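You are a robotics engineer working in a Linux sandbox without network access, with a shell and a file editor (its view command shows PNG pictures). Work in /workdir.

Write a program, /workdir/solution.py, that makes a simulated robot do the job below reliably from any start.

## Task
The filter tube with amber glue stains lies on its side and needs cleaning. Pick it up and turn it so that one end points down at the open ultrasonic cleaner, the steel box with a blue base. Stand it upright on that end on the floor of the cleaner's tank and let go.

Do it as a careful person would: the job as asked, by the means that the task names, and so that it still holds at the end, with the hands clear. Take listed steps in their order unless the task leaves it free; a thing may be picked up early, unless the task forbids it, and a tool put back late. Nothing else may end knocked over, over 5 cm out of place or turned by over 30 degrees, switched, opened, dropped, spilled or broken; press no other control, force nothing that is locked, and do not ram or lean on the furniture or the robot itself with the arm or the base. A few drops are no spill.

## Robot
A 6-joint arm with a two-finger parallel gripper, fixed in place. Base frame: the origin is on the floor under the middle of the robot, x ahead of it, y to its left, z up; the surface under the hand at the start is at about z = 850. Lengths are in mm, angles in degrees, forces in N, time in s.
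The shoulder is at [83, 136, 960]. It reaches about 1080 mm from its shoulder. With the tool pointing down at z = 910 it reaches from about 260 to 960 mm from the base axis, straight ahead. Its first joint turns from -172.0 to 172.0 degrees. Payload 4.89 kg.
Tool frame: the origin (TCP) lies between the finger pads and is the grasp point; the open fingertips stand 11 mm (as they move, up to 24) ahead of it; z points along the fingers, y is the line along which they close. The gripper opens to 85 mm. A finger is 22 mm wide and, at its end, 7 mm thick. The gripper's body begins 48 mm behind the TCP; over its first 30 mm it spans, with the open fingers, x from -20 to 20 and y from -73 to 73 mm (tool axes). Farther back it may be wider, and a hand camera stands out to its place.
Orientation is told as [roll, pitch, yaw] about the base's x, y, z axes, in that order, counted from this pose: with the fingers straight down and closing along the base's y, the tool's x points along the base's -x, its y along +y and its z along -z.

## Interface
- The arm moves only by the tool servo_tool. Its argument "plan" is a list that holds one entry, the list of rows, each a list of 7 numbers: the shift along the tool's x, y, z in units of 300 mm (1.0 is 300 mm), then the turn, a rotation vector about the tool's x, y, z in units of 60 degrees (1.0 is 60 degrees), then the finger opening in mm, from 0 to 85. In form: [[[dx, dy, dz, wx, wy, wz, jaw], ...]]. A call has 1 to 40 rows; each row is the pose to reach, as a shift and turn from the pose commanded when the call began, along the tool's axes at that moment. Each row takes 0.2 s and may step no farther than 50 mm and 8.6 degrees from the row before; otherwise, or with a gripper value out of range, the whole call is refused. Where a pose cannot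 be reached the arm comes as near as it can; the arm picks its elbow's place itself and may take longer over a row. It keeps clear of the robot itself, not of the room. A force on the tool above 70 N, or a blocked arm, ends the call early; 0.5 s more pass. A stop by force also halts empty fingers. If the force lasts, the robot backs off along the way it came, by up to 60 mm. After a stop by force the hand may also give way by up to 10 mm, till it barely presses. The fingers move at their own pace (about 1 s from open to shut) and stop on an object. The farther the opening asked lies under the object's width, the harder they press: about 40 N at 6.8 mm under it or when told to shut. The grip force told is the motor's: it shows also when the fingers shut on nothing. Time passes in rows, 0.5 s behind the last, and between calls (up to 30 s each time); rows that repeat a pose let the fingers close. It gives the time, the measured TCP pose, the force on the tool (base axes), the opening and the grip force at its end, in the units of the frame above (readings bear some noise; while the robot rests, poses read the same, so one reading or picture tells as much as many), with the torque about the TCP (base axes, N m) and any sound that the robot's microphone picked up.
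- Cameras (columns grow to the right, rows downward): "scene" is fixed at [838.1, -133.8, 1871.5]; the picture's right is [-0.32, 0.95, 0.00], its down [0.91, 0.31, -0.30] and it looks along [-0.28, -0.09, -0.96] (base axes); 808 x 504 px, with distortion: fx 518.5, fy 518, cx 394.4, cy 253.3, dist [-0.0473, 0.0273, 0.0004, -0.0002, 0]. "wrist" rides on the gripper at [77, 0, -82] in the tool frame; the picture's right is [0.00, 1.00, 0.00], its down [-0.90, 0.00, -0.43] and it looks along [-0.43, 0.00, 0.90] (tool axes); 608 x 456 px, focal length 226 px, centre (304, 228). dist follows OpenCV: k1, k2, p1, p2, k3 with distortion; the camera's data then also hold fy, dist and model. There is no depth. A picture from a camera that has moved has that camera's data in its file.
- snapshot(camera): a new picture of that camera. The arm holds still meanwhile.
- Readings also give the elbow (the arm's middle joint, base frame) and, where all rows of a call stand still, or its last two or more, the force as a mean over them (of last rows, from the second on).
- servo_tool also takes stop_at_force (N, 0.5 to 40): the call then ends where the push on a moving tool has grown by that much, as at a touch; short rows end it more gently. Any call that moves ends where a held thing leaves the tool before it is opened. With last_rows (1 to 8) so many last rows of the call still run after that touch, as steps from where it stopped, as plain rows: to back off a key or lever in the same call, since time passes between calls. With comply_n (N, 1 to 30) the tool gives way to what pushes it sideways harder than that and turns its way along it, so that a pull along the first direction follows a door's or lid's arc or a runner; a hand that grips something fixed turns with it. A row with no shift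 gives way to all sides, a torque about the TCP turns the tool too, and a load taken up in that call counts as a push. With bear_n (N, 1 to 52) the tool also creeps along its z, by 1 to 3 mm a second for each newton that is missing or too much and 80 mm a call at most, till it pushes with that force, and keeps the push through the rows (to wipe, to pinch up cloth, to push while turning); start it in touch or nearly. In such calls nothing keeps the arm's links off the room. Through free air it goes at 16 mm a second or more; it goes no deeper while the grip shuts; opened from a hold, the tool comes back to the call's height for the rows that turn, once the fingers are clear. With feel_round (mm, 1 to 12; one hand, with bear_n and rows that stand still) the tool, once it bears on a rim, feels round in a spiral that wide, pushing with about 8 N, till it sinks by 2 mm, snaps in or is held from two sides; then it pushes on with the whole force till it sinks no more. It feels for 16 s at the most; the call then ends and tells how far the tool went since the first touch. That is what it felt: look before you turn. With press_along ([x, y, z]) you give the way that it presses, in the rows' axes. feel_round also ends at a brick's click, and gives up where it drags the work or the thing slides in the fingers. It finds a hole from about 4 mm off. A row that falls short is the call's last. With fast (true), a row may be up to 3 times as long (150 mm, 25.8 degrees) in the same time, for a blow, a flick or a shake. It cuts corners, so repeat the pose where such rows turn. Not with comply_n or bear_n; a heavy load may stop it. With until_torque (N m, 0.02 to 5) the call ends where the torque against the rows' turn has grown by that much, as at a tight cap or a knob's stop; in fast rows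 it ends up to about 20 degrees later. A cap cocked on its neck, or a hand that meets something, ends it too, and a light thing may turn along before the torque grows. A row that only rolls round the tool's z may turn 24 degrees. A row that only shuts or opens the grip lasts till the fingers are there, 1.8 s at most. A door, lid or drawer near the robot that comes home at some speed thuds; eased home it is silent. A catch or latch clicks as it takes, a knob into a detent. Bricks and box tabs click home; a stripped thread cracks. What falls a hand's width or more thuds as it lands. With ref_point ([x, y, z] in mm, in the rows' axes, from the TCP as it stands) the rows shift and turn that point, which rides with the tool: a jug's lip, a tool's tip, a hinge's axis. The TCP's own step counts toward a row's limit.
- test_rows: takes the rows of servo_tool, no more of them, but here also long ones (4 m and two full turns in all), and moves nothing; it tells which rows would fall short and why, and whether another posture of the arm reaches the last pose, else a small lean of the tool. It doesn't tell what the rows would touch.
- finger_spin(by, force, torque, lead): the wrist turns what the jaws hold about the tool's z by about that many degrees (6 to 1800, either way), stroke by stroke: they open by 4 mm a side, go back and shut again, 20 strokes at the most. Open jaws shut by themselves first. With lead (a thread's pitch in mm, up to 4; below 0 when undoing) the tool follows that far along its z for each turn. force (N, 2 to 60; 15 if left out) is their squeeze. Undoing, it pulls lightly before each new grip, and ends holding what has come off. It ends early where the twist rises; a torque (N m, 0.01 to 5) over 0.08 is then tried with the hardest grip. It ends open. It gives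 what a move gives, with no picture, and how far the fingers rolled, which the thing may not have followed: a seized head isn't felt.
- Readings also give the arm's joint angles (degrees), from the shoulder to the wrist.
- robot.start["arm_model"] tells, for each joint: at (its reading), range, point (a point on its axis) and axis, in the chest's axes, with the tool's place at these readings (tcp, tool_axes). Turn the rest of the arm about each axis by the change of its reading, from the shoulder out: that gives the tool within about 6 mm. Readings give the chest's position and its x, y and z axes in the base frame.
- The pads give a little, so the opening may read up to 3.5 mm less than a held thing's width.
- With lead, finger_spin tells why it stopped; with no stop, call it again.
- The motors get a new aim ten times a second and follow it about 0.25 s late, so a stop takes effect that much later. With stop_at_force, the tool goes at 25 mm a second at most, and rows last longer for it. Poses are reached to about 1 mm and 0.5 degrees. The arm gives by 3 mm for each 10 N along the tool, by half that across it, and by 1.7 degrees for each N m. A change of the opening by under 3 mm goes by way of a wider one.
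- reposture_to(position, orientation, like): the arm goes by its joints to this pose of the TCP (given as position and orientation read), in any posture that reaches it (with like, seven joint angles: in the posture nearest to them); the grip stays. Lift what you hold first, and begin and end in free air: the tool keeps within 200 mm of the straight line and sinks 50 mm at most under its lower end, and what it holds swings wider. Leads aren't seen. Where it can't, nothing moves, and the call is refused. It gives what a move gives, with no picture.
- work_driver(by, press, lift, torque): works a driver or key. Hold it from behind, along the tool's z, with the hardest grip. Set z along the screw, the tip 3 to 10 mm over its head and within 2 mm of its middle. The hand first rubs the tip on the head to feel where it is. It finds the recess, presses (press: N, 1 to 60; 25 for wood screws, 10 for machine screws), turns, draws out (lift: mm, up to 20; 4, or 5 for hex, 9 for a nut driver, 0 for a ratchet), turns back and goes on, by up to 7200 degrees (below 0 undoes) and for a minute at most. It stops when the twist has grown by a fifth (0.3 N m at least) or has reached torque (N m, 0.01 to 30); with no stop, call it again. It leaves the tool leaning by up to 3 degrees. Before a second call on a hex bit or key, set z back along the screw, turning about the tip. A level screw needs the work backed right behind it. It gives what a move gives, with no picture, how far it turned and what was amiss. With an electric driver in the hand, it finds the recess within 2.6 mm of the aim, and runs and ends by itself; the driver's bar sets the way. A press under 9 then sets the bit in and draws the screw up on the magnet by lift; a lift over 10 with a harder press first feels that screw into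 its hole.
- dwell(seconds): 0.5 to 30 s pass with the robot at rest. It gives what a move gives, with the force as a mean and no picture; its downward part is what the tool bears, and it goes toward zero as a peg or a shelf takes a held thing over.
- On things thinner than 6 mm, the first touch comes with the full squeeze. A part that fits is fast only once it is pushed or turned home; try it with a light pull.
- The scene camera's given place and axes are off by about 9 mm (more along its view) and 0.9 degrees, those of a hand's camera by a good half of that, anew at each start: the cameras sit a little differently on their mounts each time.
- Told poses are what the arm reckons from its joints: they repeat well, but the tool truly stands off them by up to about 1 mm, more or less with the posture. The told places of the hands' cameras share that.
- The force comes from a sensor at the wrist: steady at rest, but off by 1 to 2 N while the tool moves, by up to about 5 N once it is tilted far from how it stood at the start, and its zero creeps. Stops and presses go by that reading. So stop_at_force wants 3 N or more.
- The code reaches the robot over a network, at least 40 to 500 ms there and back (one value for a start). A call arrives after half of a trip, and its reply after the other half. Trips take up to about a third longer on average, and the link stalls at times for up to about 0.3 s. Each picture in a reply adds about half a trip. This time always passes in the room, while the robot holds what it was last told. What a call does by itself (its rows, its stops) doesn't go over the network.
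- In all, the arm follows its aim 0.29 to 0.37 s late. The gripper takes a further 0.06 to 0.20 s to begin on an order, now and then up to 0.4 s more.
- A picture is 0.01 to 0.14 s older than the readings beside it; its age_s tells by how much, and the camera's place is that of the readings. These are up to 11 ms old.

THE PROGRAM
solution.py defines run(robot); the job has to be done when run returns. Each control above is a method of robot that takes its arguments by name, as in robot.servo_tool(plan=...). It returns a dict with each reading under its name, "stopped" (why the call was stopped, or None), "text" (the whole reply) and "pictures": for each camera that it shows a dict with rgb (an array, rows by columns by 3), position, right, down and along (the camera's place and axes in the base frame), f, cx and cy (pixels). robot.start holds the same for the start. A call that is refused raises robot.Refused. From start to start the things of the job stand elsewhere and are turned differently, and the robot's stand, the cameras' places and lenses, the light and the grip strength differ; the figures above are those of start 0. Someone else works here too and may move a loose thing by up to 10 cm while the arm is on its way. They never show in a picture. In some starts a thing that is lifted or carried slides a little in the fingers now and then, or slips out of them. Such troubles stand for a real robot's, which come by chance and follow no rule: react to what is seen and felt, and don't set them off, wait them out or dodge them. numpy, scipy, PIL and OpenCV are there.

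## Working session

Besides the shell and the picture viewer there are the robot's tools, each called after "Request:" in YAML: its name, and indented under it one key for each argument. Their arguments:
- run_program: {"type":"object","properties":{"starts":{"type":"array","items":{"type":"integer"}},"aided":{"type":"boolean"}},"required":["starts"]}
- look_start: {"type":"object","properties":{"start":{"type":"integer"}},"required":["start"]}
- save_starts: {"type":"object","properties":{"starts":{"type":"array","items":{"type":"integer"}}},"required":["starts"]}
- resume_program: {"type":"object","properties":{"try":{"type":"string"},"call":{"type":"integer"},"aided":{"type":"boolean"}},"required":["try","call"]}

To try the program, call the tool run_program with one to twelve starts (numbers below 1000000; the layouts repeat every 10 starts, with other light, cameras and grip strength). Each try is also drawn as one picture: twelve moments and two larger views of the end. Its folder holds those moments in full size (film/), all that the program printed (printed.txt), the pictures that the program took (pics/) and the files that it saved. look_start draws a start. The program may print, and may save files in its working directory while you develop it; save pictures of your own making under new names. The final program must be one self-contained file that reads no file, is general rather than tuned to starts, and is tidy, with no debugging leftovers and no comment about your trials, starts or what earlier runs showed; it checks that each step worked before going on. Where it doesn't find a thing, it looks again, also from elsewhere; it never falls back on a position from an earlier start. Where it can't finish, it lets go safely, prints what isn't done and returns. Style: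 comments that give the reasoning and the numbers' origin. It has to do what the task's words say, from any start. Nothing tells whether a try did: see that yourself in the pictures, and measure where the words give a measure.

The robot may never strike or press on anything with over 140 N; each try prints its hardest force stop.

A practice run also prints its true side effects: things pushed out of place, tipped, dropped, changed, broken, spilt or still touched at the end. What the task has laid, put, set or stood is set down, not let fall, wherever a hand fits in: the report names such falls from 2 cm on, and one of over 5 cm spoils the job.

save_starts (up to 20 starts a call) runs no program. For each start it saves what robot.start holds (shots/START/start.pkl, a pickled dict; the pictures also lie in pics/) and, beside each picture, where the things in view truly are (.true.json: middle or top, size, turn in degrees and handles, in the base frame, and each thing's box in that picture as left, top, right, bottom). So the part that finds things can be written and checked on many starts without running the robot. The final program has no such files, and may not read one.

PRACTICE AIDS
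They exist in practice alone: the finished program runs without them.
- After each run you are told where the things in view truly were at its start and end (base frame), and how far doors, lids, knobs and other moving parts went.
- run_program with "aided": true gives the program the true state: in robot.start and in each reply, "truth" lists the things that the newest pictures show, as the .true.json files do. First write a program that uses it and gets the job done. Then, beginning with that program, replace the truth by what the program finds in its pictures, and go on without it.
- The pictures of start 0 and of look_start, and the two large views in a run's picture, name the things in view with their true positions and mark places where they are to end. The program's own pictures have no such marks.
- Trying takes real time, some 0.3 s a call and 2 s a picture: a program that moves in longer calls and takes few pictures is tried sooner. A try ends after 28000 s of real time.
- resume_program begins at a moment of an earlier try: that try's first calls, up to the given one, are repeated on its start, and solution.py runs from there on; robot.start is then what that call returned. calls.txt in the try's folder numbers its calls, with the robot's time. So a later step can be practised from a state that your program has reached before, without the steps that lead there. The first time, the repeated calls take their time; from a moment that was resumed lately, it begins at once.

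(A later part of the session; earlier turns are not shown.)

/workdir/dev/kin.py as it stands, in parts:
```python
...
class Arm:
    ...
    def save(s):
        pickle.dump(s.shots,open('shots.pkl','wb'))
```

View /workdir/runs/021_start212/film.png

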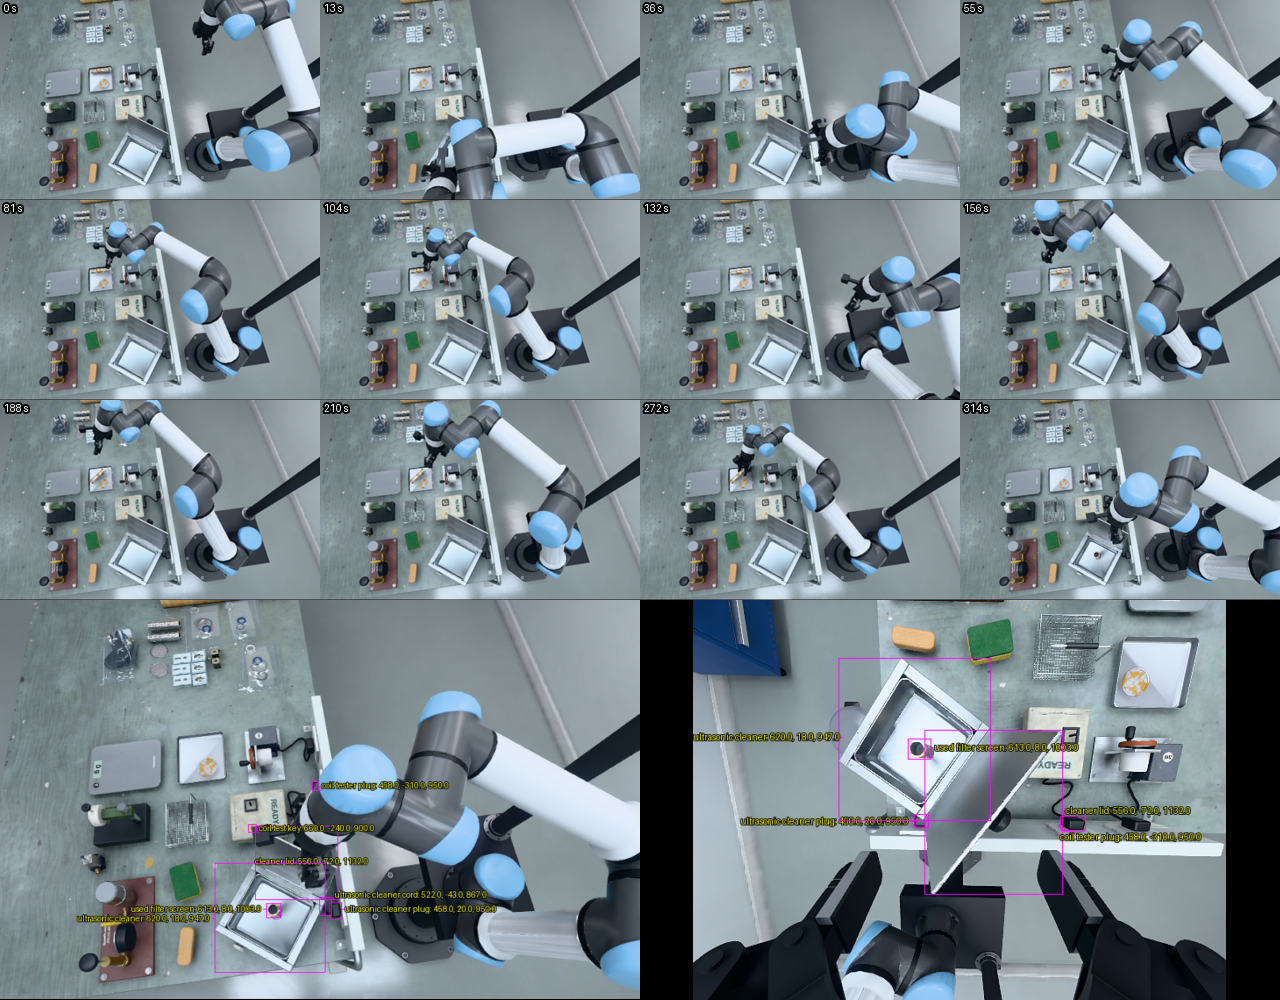

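View /workdir/runs/021_start219/film.png

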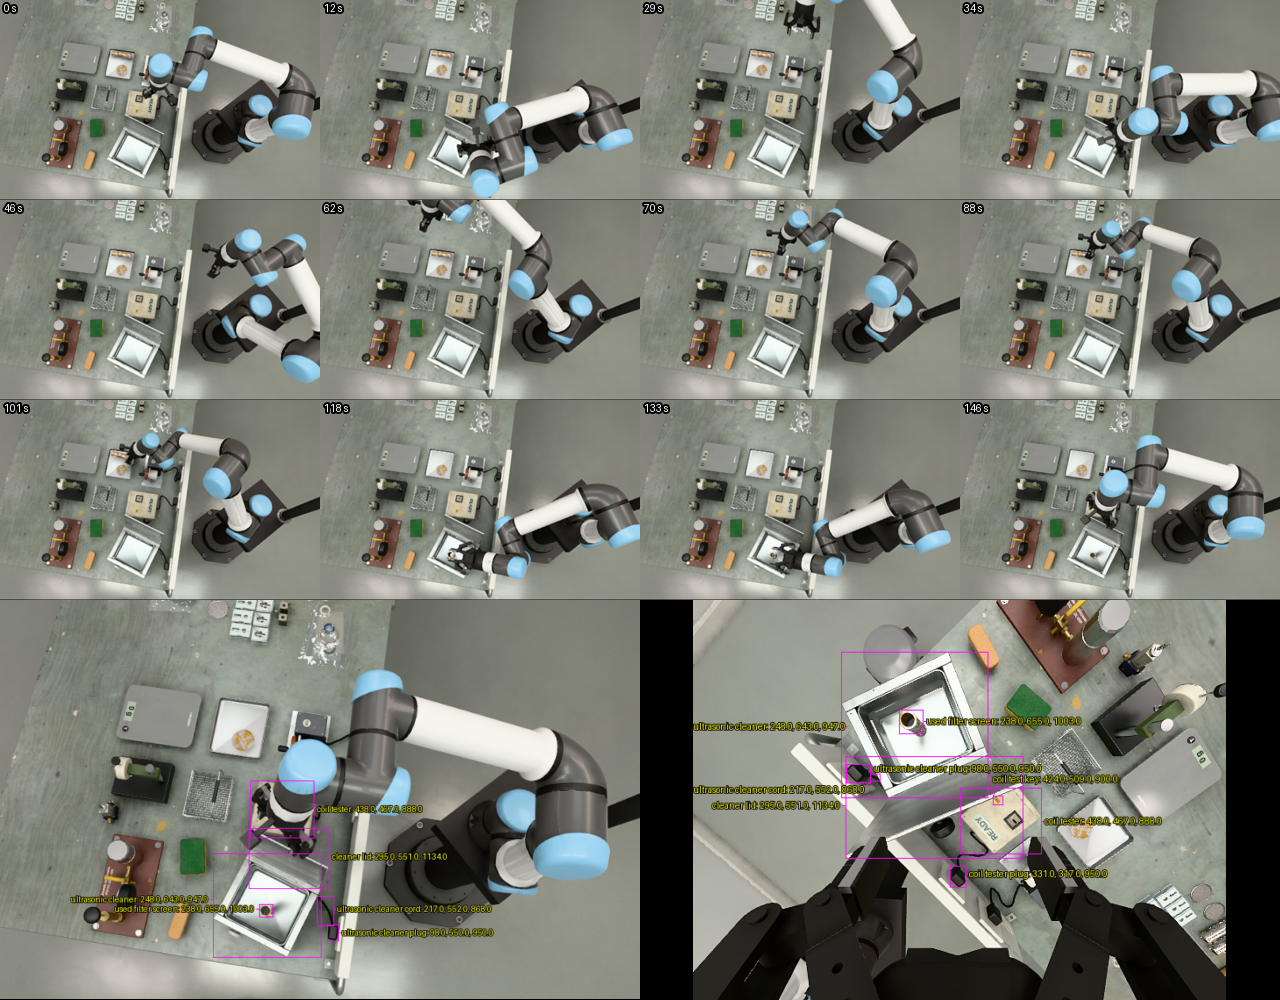

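```bash
cd /workdir; ls runs/021_start212 runs/021_start212/film; cat runs/021_start212/printed.txt; sed -n 50,180p runs/021_start212/calls.txt | cut -c1-160
```

```text
runs/021_start212:
calls.txt
film
film.png
pics
printed.txt
solution.py

runs/021_start212/film:
00_0s.png
01_13s.png
02_36s.png
03_55s.png
04_81s.png
05_104s.png
06_132s.png
07_156s.png
08_188s.png
09_210s.png
10_272s.png
11_314s.png
Setback: the tube slipped out of the fingers.
Setback: the tube is not where it was.
Done: the tube stands upright on the floor of the cleaner's tank.
50 86.7 s servo_tool
51 87.0 s snapshot
52 89.6 s servo_tool
53 89.9 s snapshot
54 97.7 s servo_tool
55 99.8 s servo_tool
56 102.5 s servo_tool
57 102.7 s snapshot
58 104.2 s servo_tool
59 106.7 s servo_tool
60 108.4 s servo_tool
61 111.7 s servo_tool
62 111.9 s snapshot
63 113.8 s servo_tool
64 114.2 s snapshot
65 116.9 s servo_tool
66 118.8 s servo_tool
67 121.7 s servo_tool
68 123.8 s servo_tool
69 124.1 s snapshot
70 129.9 s servo_tool
71 130.2 s snapshot
72 131.8 s servo_tool
73 132.1 s snapshot
74 133.7 s servo_tool
75 133.9 s snapshot
76 137.5 s servo_tool
77 137.7 s snapshot
78 139.4 s servo_tool
79 139.6 s snapshot
80 141.5 s servo_tool
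81 141.7 s snapshot
82 145.3 s servo_tool
83 145.5 s snapshot
84 147.2 s servo_tool
85 147.4 s snapshot
86 149.2 s servo_tool
87 149.4 s snapshot
88 152.4 s servo_tool
89 152.6 s snapshot
90 154.2 s servo_tool
91 154.5 s snapshot
92 156.2 s servo_tool
93 156.4 s snapshot
94 160.6 s servo_tool
95 160.8 s snapshot
96 162.4 s servo_tool
97 162.7 s snapshot
98 164.5 s servo_tool
99 164.7 s snapshot
100 166.6 s servo_tool
101 166.9 s snapshot
102 169.5 s servo_tool
103 169.7 s snapshot
104 177.3 s servo_tool
105 179.2 s servo_tool
106 182.0 s servo_tool
107 182.2 s snapshot
108 185.3 s servo_tool
109 187.6 s servo_tool
110 187.8 s snapshot
111 194.1 s servo_tool
112 194.3 s snapshot
113 196.0 s servo_tool
114 196.2 s snapshot
115 197.8 s servo_tool
116 198.1 s snapshot
117 201.7 s servo_tool
118 202.1 s snapshot
119 203.7 s servo_tool
120 203.9 s snapshot
121 205.5 s servo_tool
122 205.7 s snapshot
123 209.7 s servo_tool
124 209.9 s snapshot
125 211.6 s servo_tool
126 211.8 s snapshot
127 213.7 s servo_tool
128 214.0 s snapshot
129 217.9 s servo_tool
130 218.1 s snapshot
131 219.7 s servo_tool
132 220.0 s snapshot
133 221.7 s servo_tool
134 221.9 s snapshot
135 232.3 s servo_tool
136 235.8 s servo_tool
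137 236.0 s snapshot
138 237.6 s servo_tool
139 237.8 s snapshot
140 239.5 s servo_tool
141 239.7 s snapshot
142 241.8 s servo_tool
143 242.1 s snapshot
144 244.7 s servo_tool
145 244.9 s snapshot
146 257.8 s servo_tool
147 259.9 s servo_tool
148 262.0 s servo_tool
149 264.7 s servo_tool
150 264.9 s snapshot
151 266.4 s servo_tool
152 269.0 s servo_tool
153 272.3 s servo_tool
154 272.5 s snapshot
155 274.4 s servo_tool
156 274.6 s snapshot
157 277.1 s servo_tool
158 278.6 s servo_tool
159 278.8 s snapshot
160 287.3 s servo_tool
161 287.5 s snapshot
162 289.4 s servo_tool
163 289.6 s snapshot
164 295.7 s servo_tool
165 298.7 s servo_tool
166 300.8 s servo_tool
167 303.5 s servo_tool
168 305.4 s servo_tool
169 307.3 s servo_tool
170 311.3 s servo_tool
171 311.6 s snapshot
172 313.8 s servo_tool
173 314.1 s snapshot
```

```bash
cd /workdir; python - <<'E'
from PIL import Image, ImageDraw
ids=[210,211,213,214,215,216,217,218]
sheet=Image.new('RGB',(4*400,2*300))
for k,i in enumerate(ids):
    im=Image.open(f'runs/021_start{i}/film.png').convert('RGB')
    c=im.crop((693,600,1226,1000)).resize((400,300))
    ImageDraw.Draw(c).text((4,4),str(i),fill=(255,0,0))
    sheet.paste(c,((k%4)*400,(k//4)*300))
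sheet.save('/tmp/ends021.png')
E
```

```text
(no output)
```

View /tmp/ends021.png

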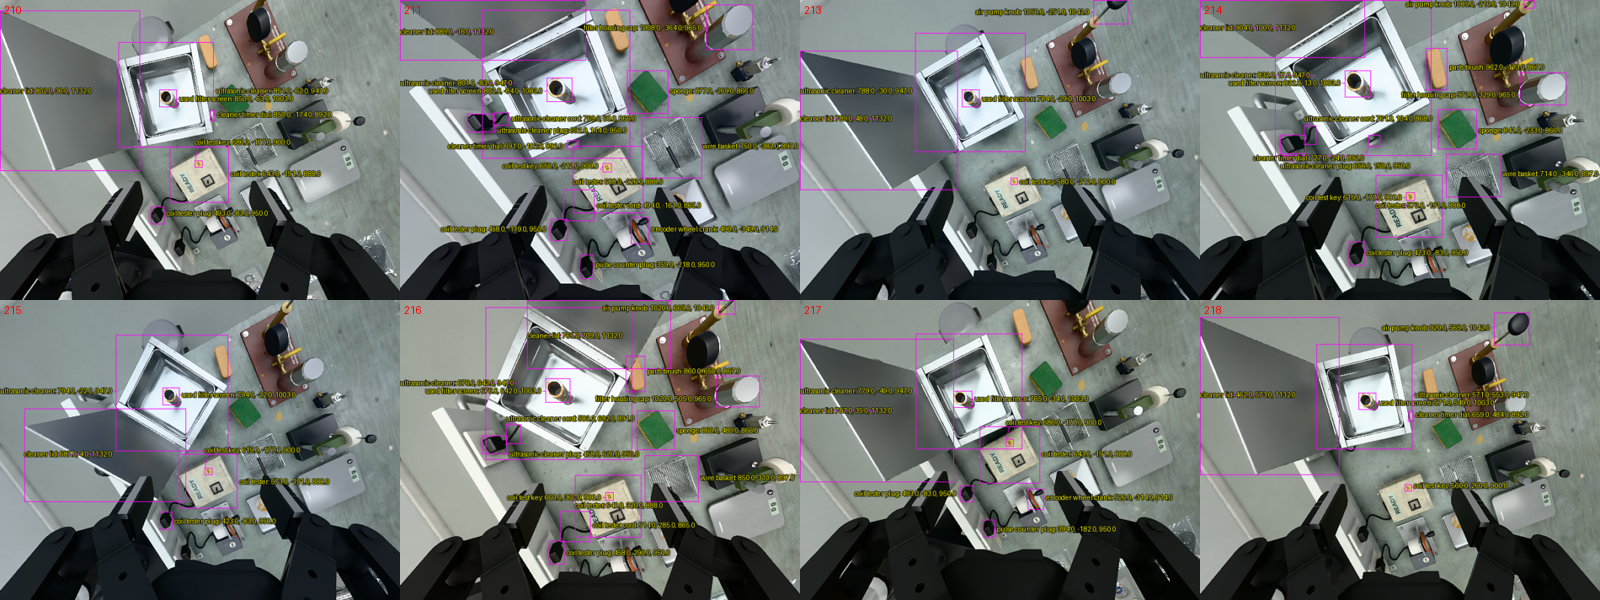

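Request:
run_program:
  starts: [220,221,222,223,224,225,226,227,228,229]
  aided: false

```text
start 220: the program ran to its end; ended at 203 s after 110 calls; force stops 0; side effects: none; picture: runs/022_start220/film.png
truly, at the start (base frame, mm): used filter screen middle [562.0, -506.0, 868.0], turned 45.0 degrees; cleaner lid middle [802.0, 36.0, 1132.0], turned to 105.0 degrees (shut 0.0, open 105.0); coil tester plug middle [493.0, -83.0, 950.0], turned 45.0 degrees; ultrasonic cleaner plug middle [727.0, 150.0, 950.0], turned 45.0 degrees; pulse counter plug middle [394.0, -182.0, 950.0], turned 45.0 degrees; coil tester cord middle [530.0, -126.0, 865.0]; coil test key middle [686.0, -177.0, 900.0], slid to -0.0 (shut 0.0, open 2.0); ultrasonic cleaner cord middle [734.0, 74.0, 865.0]; coil tester middle [643.0, -191.0, 888.0], turned 45.0 degrees; ultrasonic cleaner middle [851.0, -62.0, 947.0], turned 27.0 degrees; encoder wheel crank middle [526.0, -314.0, 914.0], turned to 0.0 degrees (shut 0.0, open 360.0); pulse counter cord middle [394.0, -237.0, 867.0]
truly, at the end (base frame, mm): used filter screen middle [849.0, -62.0, 1003.0], turned -28.0 degrees; cleaner lid middle [802.0, 36.0, 1132.0], turned to 105.0 degrees (shut 0.0, open 105.0); ultrasonic cleaner middle [851.0, -62.0, 947.0], turned 27.0 degrees; coil test key middle [686.0, -177.0, 900.0], slid to -0.0 (shut 0.0, open 2.0); cleaner timer dial middle [850.0, -174.0, 892.0], turned to 0.0 degrees (shut 0.0, open 180.0); coil tester middle [643.0, -191.0, 888.0], turned 45.0 degrees; coil tester plug middle [493.0, -83.0, 950.0], turned 45.0 degrees; cleaner start key middle [948.0, -108.0, 894.0], slid to -0.0 (shut 0.0, open 2.0)
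truly, parts that move: cleaner lid turns from 0 (shut) to 105 (open) degrees: 105 at the start, 105 to 105 on the way, 105 at the end; coil test key slides from 0 (shut) to 2 (open) mm: -0 at the start, -0 to -0 on the way, -0 at the end; encoder wheel crank turns from 0 (shut) to 360 (open) degrees: 0 at the start, 0 to 0 on the way, 0 at the end; counter zero key slides from 0 (shut) to 2 (open) mm: -0 at the start, -0 to -0 on the way, -0 at the end; cleaner timer dial turns from 0 (shut) to 180 (open) degrees: 0 at the start, 0 to 0 on the way, 0 at the end; cleaner start key slides from 0 (shut) to 2 (open) mm: -0 at the start, -0 to -0 on the way, -0 at the end; nozzle case lid turns from 0 (shut) to 170 (open) degrees: -0 at the start, -0 to -0 on the way, -0 at the end; needle case lid turns from 0 (shut) to 170 (open) degrees: -0 at the start, -0 to -0 on the way, -0 at the end
Setback: the tube is not where it was.
Done: the tube stands upright on the floor of the cleaner's tank.

start 221: the program ran to its end; ended at 157 s after 75 calls; force stops 0; side effects: none; picture: runs/022_start221/film.png
truly, at the start (base frame, mm): used filter screen middle [526.0, -542.0, 868.0], turned 45.0 degrees; coil tester plug middle [458.0, -119.0, 950.0], turned 45.0 degrees; pulse counter plug middle [359.0, -218.0, 950.0], turned 45.0 degrees; ultrasonic cleaner plug middle [691.0, 115.0, 950.0], turned 45.0 degrees; coil tester cord middle [494.0, -161.0, 865.0]; cleaner timer dial middle [691.0, -102.0, 892.0], turned to 0.0 degrees (shut 0.0, open 180.0); coil test key middle [651.0, -212.0, 900.0], slid to -0.0 (shut 0.0, open 2.0); cleaner lid middle [889.0, -15.0, 1132.0], turned to 105.0 degrees (shut 0.0, open 105.0); coil tester middle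 [608.0, -226.0, 888.0], turned 45.0 degrees
truly, at the end (base frame, mm): used filter screen middle [802.0, -82.0, 1003.0], turned -63.0 degrees; cleaner lid middle [889.0, -15.0, 1132.0], turned to 105.0 degrees (shut 0.0, open 105.0); ultrasonic cleaner middle [801.0, -83.0, 947.0], turned -52.0 degrees; coil test key middle [651.0, -212.0, 900.0], slid to -0.0 (shut 0.0, open 2.0); cleaner start key middle [774.0, -187.0, 894.0], slid to -0.0 (shut 0.0, open 2.0); cleaner timer dial middle [691.0, -102.0, 892.0], turned to 0.0 degrees (shut 0.0, open 180.0); coil tester middle [608.0, -226.0, 888.0], turned 45.0 degrees; coil tester plug middle [458.0, -119.0, 950.0], turned 45.0 degrees; ultrasonic cleaner plug middle [691.0, 115.0, 950.0], turned 45.0 degrees; sponge middle [877.0, -269.0, 866.0]; wire basket middle [750.0, -382.0, 897.0], turned 45.0 degrees; encoder wheel crank middle [490.0, -349.0, 914.0], turned to 0.0 degrees (shut 0.0, open 360.0); coil tester cord middle [494.0, -161.0, 865.0]; ultrasonic cleaner cord middle [769.0, 60.0, 866.0]; filter housing cap middle [1008.0, -364.0, 965.0], turned 45.0 degrees; pulse counter plug middle [359.0, -218.0, 950.0], turned 45.0 degrees
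truly, parts that move: cleaner timer dial turns from 0 (shut) to 180 (open) degrees: 0 at the start, 0 to 0 on the way, 0 at the end; coil test key slides from 0 (shut) to 2 (open) mm: -0 at the start, -0 to -0 on the way, -0 at the end; cleaner lid turns from 0 (shut) to 105 (open) degrees: 105 at the start, 105 to 105 on the way, 105 at the end; encoder wheel crank turns from 0 (shut) to 360 (open) degrees: 0 at the start, 0 to 0 on the way, 0 at the end; cleaner start key slides from 0 (shut) to 2 (open) mm: -0 at the start, -0 to -0 on the way, -0 at the end; counter zero key slides from 0 (shut) to 2 (open) mm: -0 at the start, -0 to -0 on the way, -0 at the end; nozzle case lid turns from 0 (shut) to 170 (open) degrees: -0 at the start, -0 to -0 on the way, -0 at the end; gauge plunger slides from 0 (shut) to 25 (open) mm: -0 at the start, -0 to -0 on the way, -0 at the end
Done: the tube stands upright on the floor of the cleaner's tank.

start 222: the program ran to its end; ended at 502 s after 279 calls; force stops 0; side effects: none; picture: runs/022_start222/film.png
truly, at the start (base frame, mm): used filter screen middle [805.0, -561.0, 868.0], turned 90.0 degrees; pulse counter plug middle [458.0, -450.0, 950.0], turned 90.0 degrees; coil tester plug middle [458.0, -310.0, 950.0], turned 90.0 degrees; pulse counter cord middle [497.0, -488.0, 867.0]
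truly, at the end (base frame, mm): used filter screen middle [621.0, 21.0, 1003.0], turned 177.0 degrees; cleaner lid middle [556.0, -72.0, 1132.0], turned to 105.0 degrees (shut 0.0, open 105.0); ultrasonic cleaner plug middle [458.0, 20.0, 950.0], turned 90.0 degrees; ultrasonic cleaner middle [620.0, 18.0, 947.0], turned 145.0 degrees; coil tester plug middle [458.0, -310.0, 950.0], turned 90.0 degrees; coil test key middle [660.0, -240.0, 900.0], slid to -0.0 (shut 0.0, open 2.0)
truly, parts that move: cleaner lid turns from 0 (shut) to 105 (open) degrees: 105 at the start, 105 to 105 on the way, 105 at the end; coil test key slides from 0 (shut) to 2 (open) mm: -0 at the start, -0 to -0 on the way, -0 at the end; cleaner timer dial turns from 0 (shut) to 180 (open) degrees: 0 at the start, 0 to 0 on the way, 0 at the end; encoder wheel crank turns from 0 (shut) to 360 (open) degrees: 0 at the start, 0 to 0 on the way, 0 at the end; counter zero key slides from 0 (shut) to 2 (open) mm: -0 at the start, -0 to -0 on the way, -0 at the end; gauge plunger slides from 0 (shut) to 25 (open) mm: -0 at the start, -0 to -0 on the way, -0 at the end; nozzle case lid turns from 0 (shut) to 170 (open) degrees: -0 at the start, -0 to -0 on the way, -0 at the end; nozzle case lid turns from 0 (shut) to 170 (open) degrees: -0 at the start, -0 to -0 on the way, -0 at the end
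Setback: the tube is not where it was.
Setback: the tube slipped out of the fingers.
Setback: the tube slipped out of the fingers.
Done: the tube stands upright on the floor of the cleaner's tank.

start 223: the program ran to its end; ended at 165 s after 77 calls; force stops 0; side effects: none; picture: runs/022_start223/film.png
truly, at the start (base frame, mm): used filter screen middle [455.0, -542.0, 868.0], turned 45.0 degrees; cleaner lid middle [709.0, 48.0, 1132.0], turned to 105.0 degrees (shut 0.0, open 105.0); coil tester plug middle [387.0, -119.0, 950.0], turned 45.0 degrees; ultrasonic cleaner plug middle [621.0, 115.0, 950.0], turned 45.0 degrees; pulse counter plug middle [288.0, -218.0, 950.0], turned 45.0 degrees; coil test key middle [580.0, -212.0, 900.0], slid to -0.0 (shut 0.0, open 2.0); coil tester cord middle [423.0, -161.0, 865.0]; coil tester middle [537.0, -226.0, 888.0], turned 45.0 degrees; ultrasonic cleaner cord middle [638.0, 49.0, 865.0]
truly, at the end (base frame, mm): used filter screen middle [788.0, -30.0, 1003.0], turned -57.0 degrees; cleaner lid middle [709.0, 48.0, 1132.0], turned to 105.0 degrees (shut 0.0, open 105.0); ultrasonic cleaner middle [788.0, -30.0, 947.0], turned 46.0 degrees; cleaner timer dial middle [822.0, -136.0, 892.0], turned to 0.0 degrees (shut 0.0, open 180.0); coil test key middle [580.0, -212.0, 900.0], slid to -0.0 (shut 0.0, open 2.0); ultrasonic cleaner plug middle [621.0, 115.0, 950.0], turned 45.0 degrees; air pump knob middle [1050.0, -251.0, 1042.0], slid to -0.0 (shut 0.0, open 60.0)
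truly, parts that move: cleaner lid turns from 0 (shut) to 105 (open) degrees: 105 at the start, 105 to 105 on the way, 105 at the end; coil test key slides from 0 (shut) to 2 (open) mm: -0 at the start, -0 to -0 on the way, -0 at the end; encoder wheel crank turns from 0 (shut) to 360 (open) degrees: 0 at the start, 0 to 0 on the way, 0 at the end; gauge plunger slides from 0 (shut) to 25 (open) mm: -0 at the start, -0 to -0 on the way, -0 at the end; cleaner timer dial turns from 0 (shut) to 180 (open) degrees: 0 at the start, 0 to 0 on the way, 0 at the end; counter zero key slides from 0 (shut) to 2 (open) mm: -0 at the start, -0 to -0 on the way, -0 at the end; nozzle case lid turns from 0 (shut) to 170 (open) degrees: -0 at the start, -0 to -0 on the way, -0 at the end; needle case lid turns from 0 (shut) to 170 (open) degrees: -0 at the start, -0 to -0 on the way, -0 at the end
Done: the tube stands upright on the floor of the cleaner's tank.

start 224: the program ran to its end; ended at 202 s after 112 calls; force stops 0; side effects: none; picture: runs/022_start224/film.png
truly, at the start (base frame, mm): used filter screen middle [491.0, -506.0, 868.0], turned 45.0 degrees; coil tester plug middle [423.0, -83.0, 950.0], turned 45.0 degrees; ultrasonic cleaner plug middle [656.0, 150.0, 950.0], turned 45.0 degrees; pulse counter plug middle [324.0, -182.0, 950.0], turned 45.0 degrees; coil tester cord middle [459.0, -126.0, 865.0]; coil test key middle [615.0, -177.0, 900.0], slid to -0.0 (shut 0.0, open 2.0); cleaner timer dial middle [727.0, -24.0, 892.0], turned to 0.0 degrees (shut 0.0, open 180.0); coil tester middle [573.0, -191.0, 888.0], turned 45.0 degrees; cleaner lid middle [904.0, 100.0, 1132.0], turned to 105.0 degrees (shut 0.0, open 105.0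)
truly, at the end (base frame, mm): used filter screen middle [833.0, 17.0, 1003.0], turned -28.0 degrees; cleaner lid middle [904.0, 100.0, 1132.0], turned to 105.0 degrees (shut 0.0, open 105.0); ultrasonic cleaner middle [832.0, 17.0, 947.0], turned -41.0 degrees; cleaner start key middle [826.0, -90.0, 894.0], slid to -0.0 (shut 0.0, open 2.0); cleaner timer dial middle [727.0, -24.0, 892.0], turned to 0.0 degrees (shut 0.0, open 180.0); coil test key middle [615.0, -177.0, 900.0], slid to -0.0 (shut 0.0, open 2.0); ultrasonic cleaner plug middle [656.0, 150.0, 950.0], turned 45.0 degrees; sponge middle [841.0, -233.0, 866.0]; air pump knob middle [1085.0, -216.0, 1042.0], slid to -0.0 (shut 0.0, open 60.0); coil tester middle [573.0, -191.0, 888.0], turned 45.0 degrees; parts brush middle [962.0, -113.0, 867.0], turned 37.0 degrees; filter housing cap middle [972.0, -329.0, 965.0], turned 45.0 degrees; ultrasonic cleaner cord middle [761.0, 134.0, 868.0]; coil tester plug middle [423.0, -83.0, 950.0], turned 45.0 degrees; wire basket middle [714.0, -346.0, 897.0], turned 45.0 degrees
truly, parts that move: coil test key slides from 0 (shut) to 2 (open) mm: -0 at the start, -0 to -0 on the way, -0 at the end; cleaner timer dial turns from 0 (shut) to 180 (open) degrees: 0 at the start, 0 to 0 on the way, 0 at the end; cleaner lid turns from 0 (shut) to 105 (open) degrees: 105 at the start, 105 to 105 on the way, 105 at the end; encoder wheel crank turns from 0 (shut) to 360 (open) degrees: 0 at the start, 0 to 0 on the way, 0 at the end; cleaner start key slides from 0 (shut) to 2 (open) mm: -0 at the start, -0 to -0 on the way, -0 at the end; counter zero key slides from 0 (shut) to 2 (open) mm: -0 at the start, -0 to -0 on the way, -0 at the end; nozzle case lid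 turns from 0 (shut) to 170 (open) degrees: -0 at the start, -0 to -0 on the way, -0 at the end; needle case lid turns from 0 (shut) to 170 (open) degrees: -0 at the start, -0 to -0 on the way, -0 at the end
Setback: the tube is not where it was.
Done: the tube stands upright on the floor of the cleaner's tank.

start 225: the program ran to its end; ended at 144 s after 75 calls; force stops 0; side effects: none; picture: runs/022_start225/film.png
truly, at the start (base frame, mm): used filter screen middle [491.0, -506.0, 868.0], turned 45.0 degrees; cleaner lid middle [687.0, 4.0, 1132.0], turned to 105.0 degrees (shut 0.0, open 105.0); coil tester plug middle [423.0, -83.0, 950.0], turned 45.0 degrees; ultrasonic cleaner plug middle [656.0, 150.0, 950.0], turned 45.0 degrees; pulse counter plug middle [324.0, -182.0, 950.0], turned 45.0 degrees; coil tester cord middle [459.0, -126.0, 865.0]; coil test key middle [615.0, -177.0, 900.0], slid to -0.0 (shut 0.0, open 2.0); ultrasonic cleaner cord middle [665.0, 52.0, 867.0]; coil tester middle [573.0, -191.0, 888.0], turned 45.0 degrees; ultrasonic cleaner middle [794.0, -22.0, 947.0], turned 76.0 degrees
truly, at the end (base frame, mm): used filter screen middle [796.0, -23.0, 1003.0], turned 178.0 degrees; cleaner lid middle [687.0, 4.0, 1132.0], turned to 105.0 degrees (shut 0.0, open 105.0); ultrasonic cleaner middle [794.0, -22.0, 947.0], turned 76.0 degrees; coil test key middle [615.0, -177.0, 900.0], slid to -0.0 (shut 0.0, open 2.0); ultrasonic cleaner plug middle [656.0, 150.0, 950.0], turned 45.0 degrees; coil tester middle [573.0, -191.0, 888.0], turned 45.0 degrees; coil tester plug middle [423.0, -83.0, 950.0], turned 45.0 degrees
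truly, parts that move: cleaner lid turns from 0 (shut) to 105 (open) degrees: 105 at the start, 105 to 105 on the way, 105 at the end; coil test key slides from 0 (shut) to 2 (open) mm: -0 at the start, -0 to -0 on the way, -0 at the end; encoder wheel crank turns from 0 (shut) to 360 (open) degrees: 0 at the start, 0 to 0 on the way, 0 at the end; gauge plunger slides from 0 (shut) to 25 (open) mm: -0 at the start, -0 to -0 on the way, -0 at the end; counter zero key slides from 0 (shut) to 2 (open) mm: -0 at the start, -0 to -0 on the way, -0 at the end; nozzle case lid turns from 0 (shut) to 170 (open) degrees: -0 at the start, -0 to -0 on the way, -0 at the end; needle case lid turns from 0 (shut) to 170 (open) degrees: -0 at the start, -0 to -0 on the way, -0 at the end; nozzle case lid turns from 0 (shut) to 170 (open) degrees: -0 at the start, -0 to -0 on the way, -0 at the end
Done: the tube stands upright on the floor of the cleaner's tank.

start 226: the program ran to its end; ended at 224 s after 124 calls; force stops 0; side effects: none; picture: runs/022_start226/film.png
truly, at the start (base frame, mm): used filter screen middle [805.0, 39.0, 868.0], turned 90.0 degrees; counter zero key middle [615.0, 72.0, 912.0], slid to -0.0 (shut 0.0, open 2.0); pulse counter plug middle [458.0, 150.0, 950.0], turned 90.0 degrees; encoder wheel crank middle [643.0, 150.0, 914.0], turned to 0.0 degrees (shut 0.0, open 360.0); pulse counter cord middle [496.0, 112.0, 867.0]; coil tester plug middle [458.0, 290.0, 950.0], turned 90.0 degrees; wine-red-ring seal kit middle [600.0, -250.0, 859.0], turned 90.0 degrees
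truly, at the end (base frame, mm): used filter screen middle [668.0, 669.0, 1003.0], turned 167.0 degrees; cleaner lid middle [764.0, 709.0, 1132.0], turned to 105.0 degrees (shut 0.0, open 105.0); ultrasonic cleaner middle [676.0, 643.0, 947.0], turned -53.0 degrees; coil test key middle [660.0, 360.0, 900.0], slid to -0.0 (shut 0.0, open 2.0); ultrasonic cleaner plug middle [458.0, 620.0, 950.0], turned 90.0 degrees; ultrasonic cleaner cord middle [583.0, 693.0, 891.0]; sponge middle [860.0, 480.0, 866.0]; coil tester middle [640.0, 320.0, 888.0], turned 90.0 degrees; air pump knob middle [1020.0, 665.0, 1042.0], slid to -0.0 (shut 0.0, open 60.0); parts brush middle [860.0, 650.0, 867.0], turned 82.0 degrees; filter housing cap middle [1020.0, 505.0, 965.0], turned 90.0 degrees; coil tester plug middle [458.0, 290.0, 950.0], turned 90.0 degrees; wire basket middle [850.0, 311.0, 897.0], turned 90.0 degrees
truly, parts that move: counter zero key slides from 0 (shut) to 2 (open) mm: -0 at the start, -0 to -0 on the way, -0 at the end; encoder wheel crank turns from 0 (shut) to 360 (open) degrees: 0 at the start, 0 to 0 on the way, 0 at the end; coil test key slides from 0 (shut) to 2 (open) mm: -0 at the start, -0 to -0 on the way, -0 at the end; cleaner start key slides from 0 (shut) to 2 (open) mm: -0 at the start, -0 to -0 on the way, -0 at the end; cleaner lid turns from 0 (shut) to 105 (open) degrees: 104.9 at the start, 104.9 to 105 on the way, 105 at the end; cleaner timer dial turns from 0 (shut) to 180 (open) degrees: 0 at the start, 0 to 0 on the way, 0 at the end; nozzle case lid turns from 0 (shut) to 170 (open) degrees: -0 at the start, -0 to -0 on the way, -0 at the end; needle case lid turns from 0 (shut) to 170 (open) degrees: -0 at the start, -0 to -0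 on the way, -0 at the end
Done: the tube stands upright on the floor of the cleaner's tank.

start 227: the program ran to its end; ended at 287 s after 155 calls; force stops 0; side effects: none; picture: runs/022_start227/film.png
truly, at the start (base frame, mm): used filter screen middle [562.0, -506.0, 868.0], turned 45.0 degrees; cleaner lid middle [707.0, 35.0, 1132.0], turned to 105.0 degrees (shut 0.0, open 105.0); coil tester plug middle [493.0, -83.0, 950.0], turned 45.0 degrees; pulse counter plug middle [394.0, -182.0, 950.0], turned 45.0 degrees; ultrasonic cleaner plug middle [727.0, 150.0, 950.0], turned 45.0 degrees; coil tester cord middle [530.0, -126.0, 865.0]
truly, at the end (base frame, mm): used filter screen middle [780.0, -47.0, 1003.0], turned -37.0 degrees; cleaner lid middle [707.0, 35.0, 1132.0], turned to 105.0 degrees (shut 0.0, open 105.0); ultrasonic cleaner middle [779.0, -49.0, 947.0], turned 41.0 degrees; coil test key middle [686.0, -177.0, 900.0], slid to -0.0 (shut 0.0, open 2.0); coil tester plug middle [493.0, -83.0, 950.0], turned 45.0 degrees; cleaner timer dial middle [804.0, -158.0, 892.0], turned to 0.0 degrees (shut 0.0, open 180.0); coil tester middle [643.0, -191.0, 888.0], turned 45.0 degrees; encoder wheel crank middle [526.0, -314.0, 914.0], turned to 0.0 degrees (shut 0.0, open 360.0); ultrasonic cleaner plug middle [727.0, 150.0, 950.0], turned 45.0 degrees; pulse counter plug middle [394.0, -182.0, 950.0], turned 45.0 degrees
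truly, parts that move: cleaner lid turns from 0 (shut) to 105 (open) degrees: 105 at the start, 105 to 105 on the way, 105 at the end; coil test key slides from 0 (shut) to 2 (open) mm: -0 at the start, -0 to -0 on the way, -0 at the end; encoder wheel crank turns from 0 (shut) to 360 (open) degrees: 0 at the start, 0 to 0 on the way, 0 at the end; cleaner timer dial turns from 0 (shut) to 180 (open) degrees: 0 at the start, 0 to 0 on the way, 0 at the end; counter zero key slides from 0 (shut) to 2 (open) mm: -0 at the start, -0 to -0 on the way, -0 at the end; gauge plunger slides from 0 (shut) to 25 (open) mm: -0 at the start, -0 to -0 on the way, -0 at the end; nozzle case lid turns from 0 (shut) to 170 (open) degrees: -0 at the start, -0 to -0 on the way, -0 at the end; needle case lid turns from 0 (shut) to 170 (open) degrees: -0 at the start, -0 to -0 on the way, -0 at the end
Setback: the tube is not where it was.
Setback: the tube slipped out of the fingers.
Done: the tube stands upright on the floor of the cleaner's tank.

start 228: the program ran to its end; ended at 245 s after 111 calls; force stops 0; side effects: none; picture: runs/022_start228/film.png
truly, at the start (base frame, mm): used filter screen middle [705.0, -61.0, 868.0], turned 90.0 degrees; counter zero key middle [515.0, -28.0, 912.0], slid to -0.0 (shut 0.0, open 2.0); encoder wheel crank middle [543.0, 50.0, 914.0], turned to 0.0 degrees (shut 0.0, open 360.0); pulse counter plug middle [358.0, 50.0, 950.0], turned 90.0 degrees; coil tester plug middle [358.0, 190.0, 950.0], turned 90.0 degrees; pulse counter cord middle [396.0, 12.0, 867.0]; used strainer disc middle [690.0, 28.0, 855.0], turned 90.0 degrees; coil tester middle [540.0, 220.0, 888.0], turned 90.0 degrees; steel parts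 tray middle [705.0, -5.0, 859.0], turned 90.0 degrees; coil tester cord middle [413.0, 185.0, 865.0]; coil test key middle [560.0, 260.0, 900.0], slid to -0.0 (shut 0.0, open 2.0); wire basket middle [750.0, 210.0, 897.0], turned 90.0 degrees
truly, at the end (base frame, mm): used filter screen middle [569.0, 553.0, 1003.0], turned -22.0 degrees; cleaner lid middle [462.0, 573.0, 1132.0], turned to 105.0 degrees (shut 0.0, open 105.0); ultrasonic cleaner middle [571.0, 553.0, 947.0], turned 80.0 degrees; cleaner timer dial middle [659.0, 484.0, 892.0], turned to 0.0 degrees (shut 0.0, open 180.0); coil test key middle [560.0, 260.0, 900.0], slid to -0.0 (shut 0.0, open 2.0); air pump knob middle [920.0, 565.0, 1042.0], slid to -0.0 (shut 0.0, open 60.0); cleaner start key middle [666.0, 603.0, 894.0], slid to -0.0 (shut 0.0, open 2.0)
truly, parts that move: counter zero key slides from 0 (shut) to 2 (open) mm: -0 at the start, -0 to -0 on the way, -0 at the end; encoder wheel crank turns from 0 (shut) to 360 (open) degrees: 0 at the start, 0 to 0 on the way, 0 at the end; coil test key slides from 0 (shut) to 2 (open) mm: -0 at the start, -0 to -0 on the way, -0 at the end; cleaner lid turns from 0 (shut) to 105 (open) degrees: 105 at the start, 105 to 105 on the way, 105 at the end; gauge plunger slides from 0 (shut) to 25 (open) mm: -0 at the start, -0 to -0 on the way, -0 at the end; cleaner timer dial turns from 0 (shut) to 180 (open) degrees: 0 at the start, 0 to 0 on the way, 0 at the end; cleaner start key slides from 0 (shut) to 2 (open) mm: -0 at the start, -0 to -0 on the way, -0 at the end; nozzle case lid turns from 0 (shut) to 170 (open) degrees: -0 at the start, -0 to -0 on the way, -0 at the end
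Setback: the tube is not where it was.
Done: the tube stands upright on the floor of the cleaner's tank.

start 229: the program ran to its end; ended at 156 s after 75 calls; force stops 0; side effects: none; picture: runs/022_start229/film.png
truly, at the start (base frame, mm): used filter screen middle [754.0, 385.0, 868.0], turned 135.0 degrees; pulse counter plug middle [430.0, 218.0, 950.0], turned 135.0 degrees; pulse counter cord middle [484.0, 218.0, 867.0]; counter zero key middle [596.0, 274.0, 912.0], slid to -0.0 (shut 0.0, open 2.0); coil tester plug middle [331.0, 317.0, 950.0], turned 135.0 degrees
truly, at the end (base frame, mm): used filter screen middle [237.0, 654.0, 1003.0], turned -60.0 degrees; cleaner lid middle [295.0, 551.0, 1134.0], turned to 100.1 degrees (shut 0.0, open 105.0); ultrasonic cleaner middle [248.0, 643.0, 947.0], turned -153.0 degrees; coil tester plug middle [331.0, 317.0, 950.0], turned 135.0 degrees; coil test key middle [424.0, 509.0, 900.0], slid to -0.0 (shut 0.0, open 2.0); ultrasonic cleaner plug middle [98.0, 550.0, 950.0], turned 135.0 degrees; coil tester middle [438.0, 467.0, 888.0], turned 135.0 degrees; ultrasonic cleaner cord middle [217.0, 552.0, 868.0]
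truly, parts that move: counter zero key slides from 0 (shut) to 2 (open) mm: -0 at the start, -0 to -0 on the way, -0 at the end; cleaner lid turns from 0 (shut) to 105 (open) degrees: 100 at the start, 100 to 100.1 on the way, 100.1 at the end; coil test key slides from 0 (shut) to 2 (open) mm: -0 at the start, -0 to -0 on the way, -0 at the end; encoder wheel crank turns from 0 (shut) to 360 (open) degrees: 0 at the start, 0 to 0 on the way, 0 at the end; nozzle case lid turns from 0 (shut) to 170 (open) degrees: -0 at the start, -0 to -0 on the way, -0 at the end; needle case lid turns from 0 (shut) to 170 (open) degrees: -0 at the start, -0 to -0 on the way, -0 at the end; gauge plunger slides from 0 (shut) to 25 (open) mm: -0 at the start, -0 to -0 on the way, -0 at the end; nozzle case lid turns from 0 (shut) to 170 (open) degrees: -0 at the start, -0 to -0 on the way, -0 at the end
Done: the tube stands upright on the floor of the cleaner's tank.
```

```bash
cd /workdir; python - <<'E'
from PIL import Image, ImageDraw
ids=range(220,230)
sheet=Image.new('RGB',(5*320,2*240))
for k,i in enumerate(ids):
    im=Image.open(f'runs/022_start{i}/film.png').convert('RGB')
    c=im.crop((693,600,1093,900)).resize((320,240))
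    ImageDraw.Draw(c).text((4,4),str(i),fill=(255,0,0))
    sheet.paste(c,((k%5)*320,(k//5)*240))
sheet.save('/tmp/ends022.png')
E
md5sum solution.py runs/022_start229/solution.py runs/021_start210/solution.py; grep -c Setback runs/02[12]_start*/printed.txt | grep -v ':0'
```

```text
2ee7d51c8060aa72e5393f8cf22a4da6  solution.py
2ee7d51c8060aa72e5393f8cf22a4da6  runs/022_start229/solution.py
2ee7d51c8060aa72e5393f8cf22a4da6  runs/021_start210/solution.py
runs/021_start212/printed.txt:2
runs/021_start216/printed.txt:1
runs/021_start217/printed.txt:1
runs/022_start220/printed.txt:1
runs/022_start222/printed.txt:3
runs/022_start224/printed.txt:1
runs/022_start227/printed.txt:2
runs/022_start228/printed.txt:1
```

View /tmp/ends022.png

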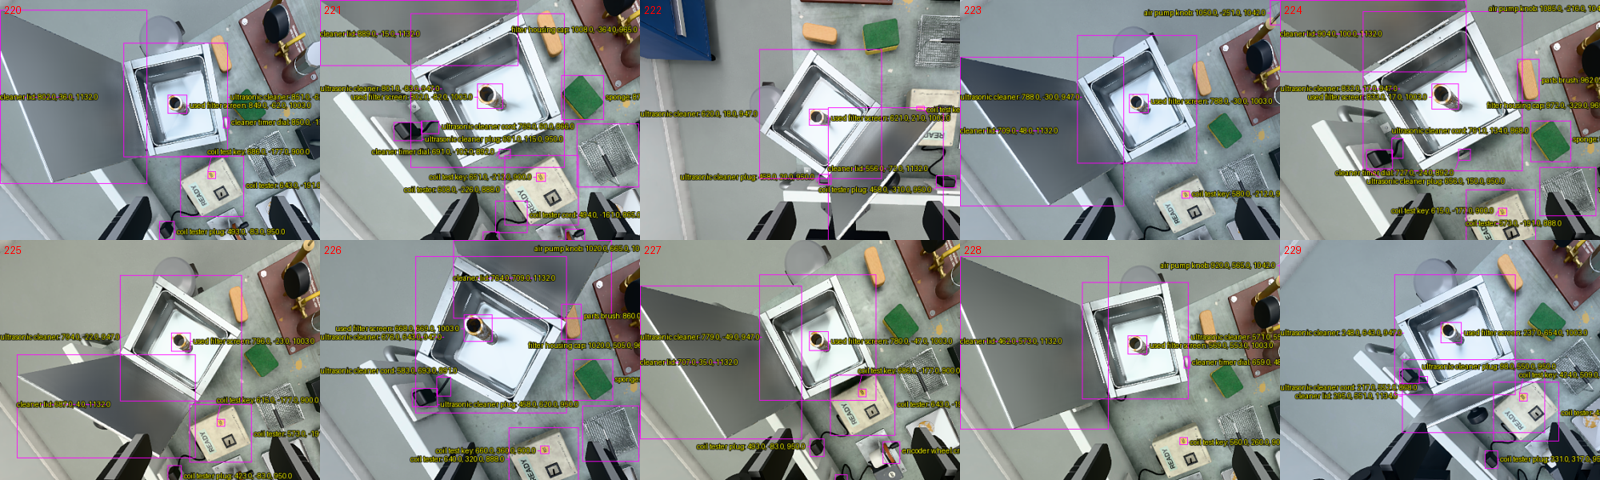

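View /workdir/runs/022_start222/film.png

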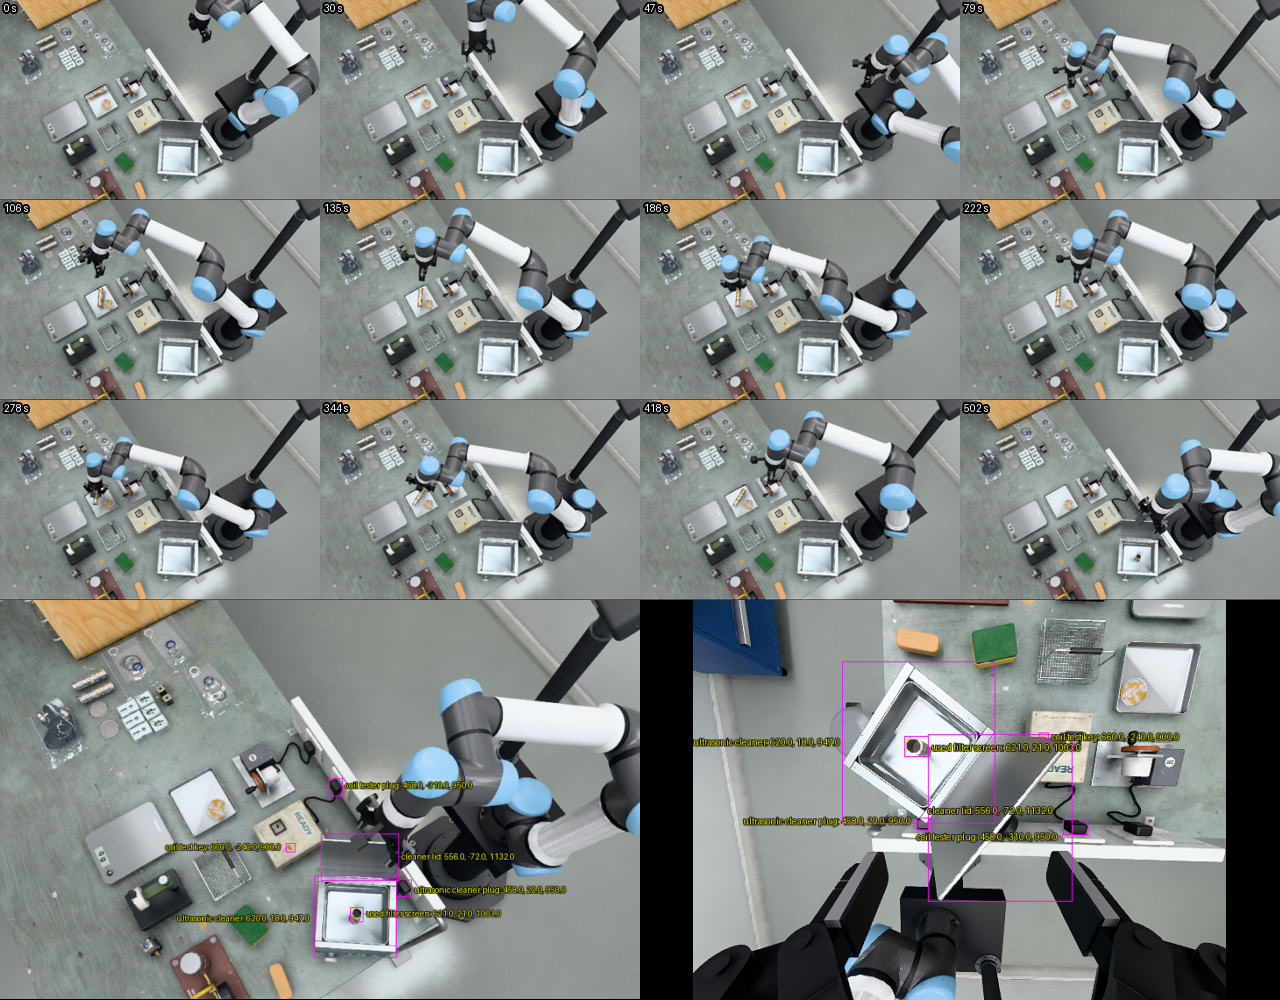

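View /workdir/runs/022_start226/film.png

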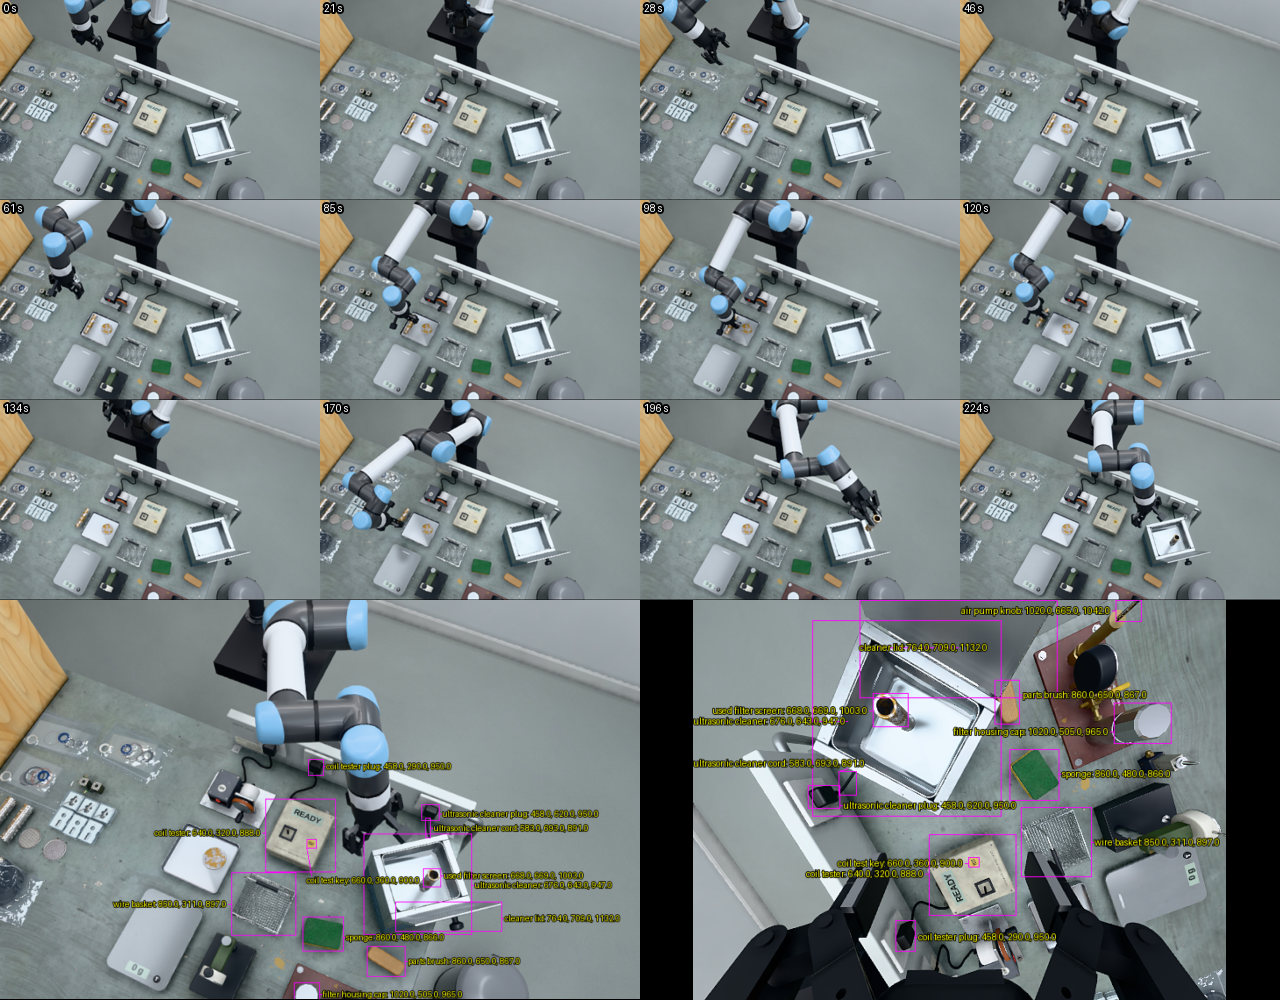

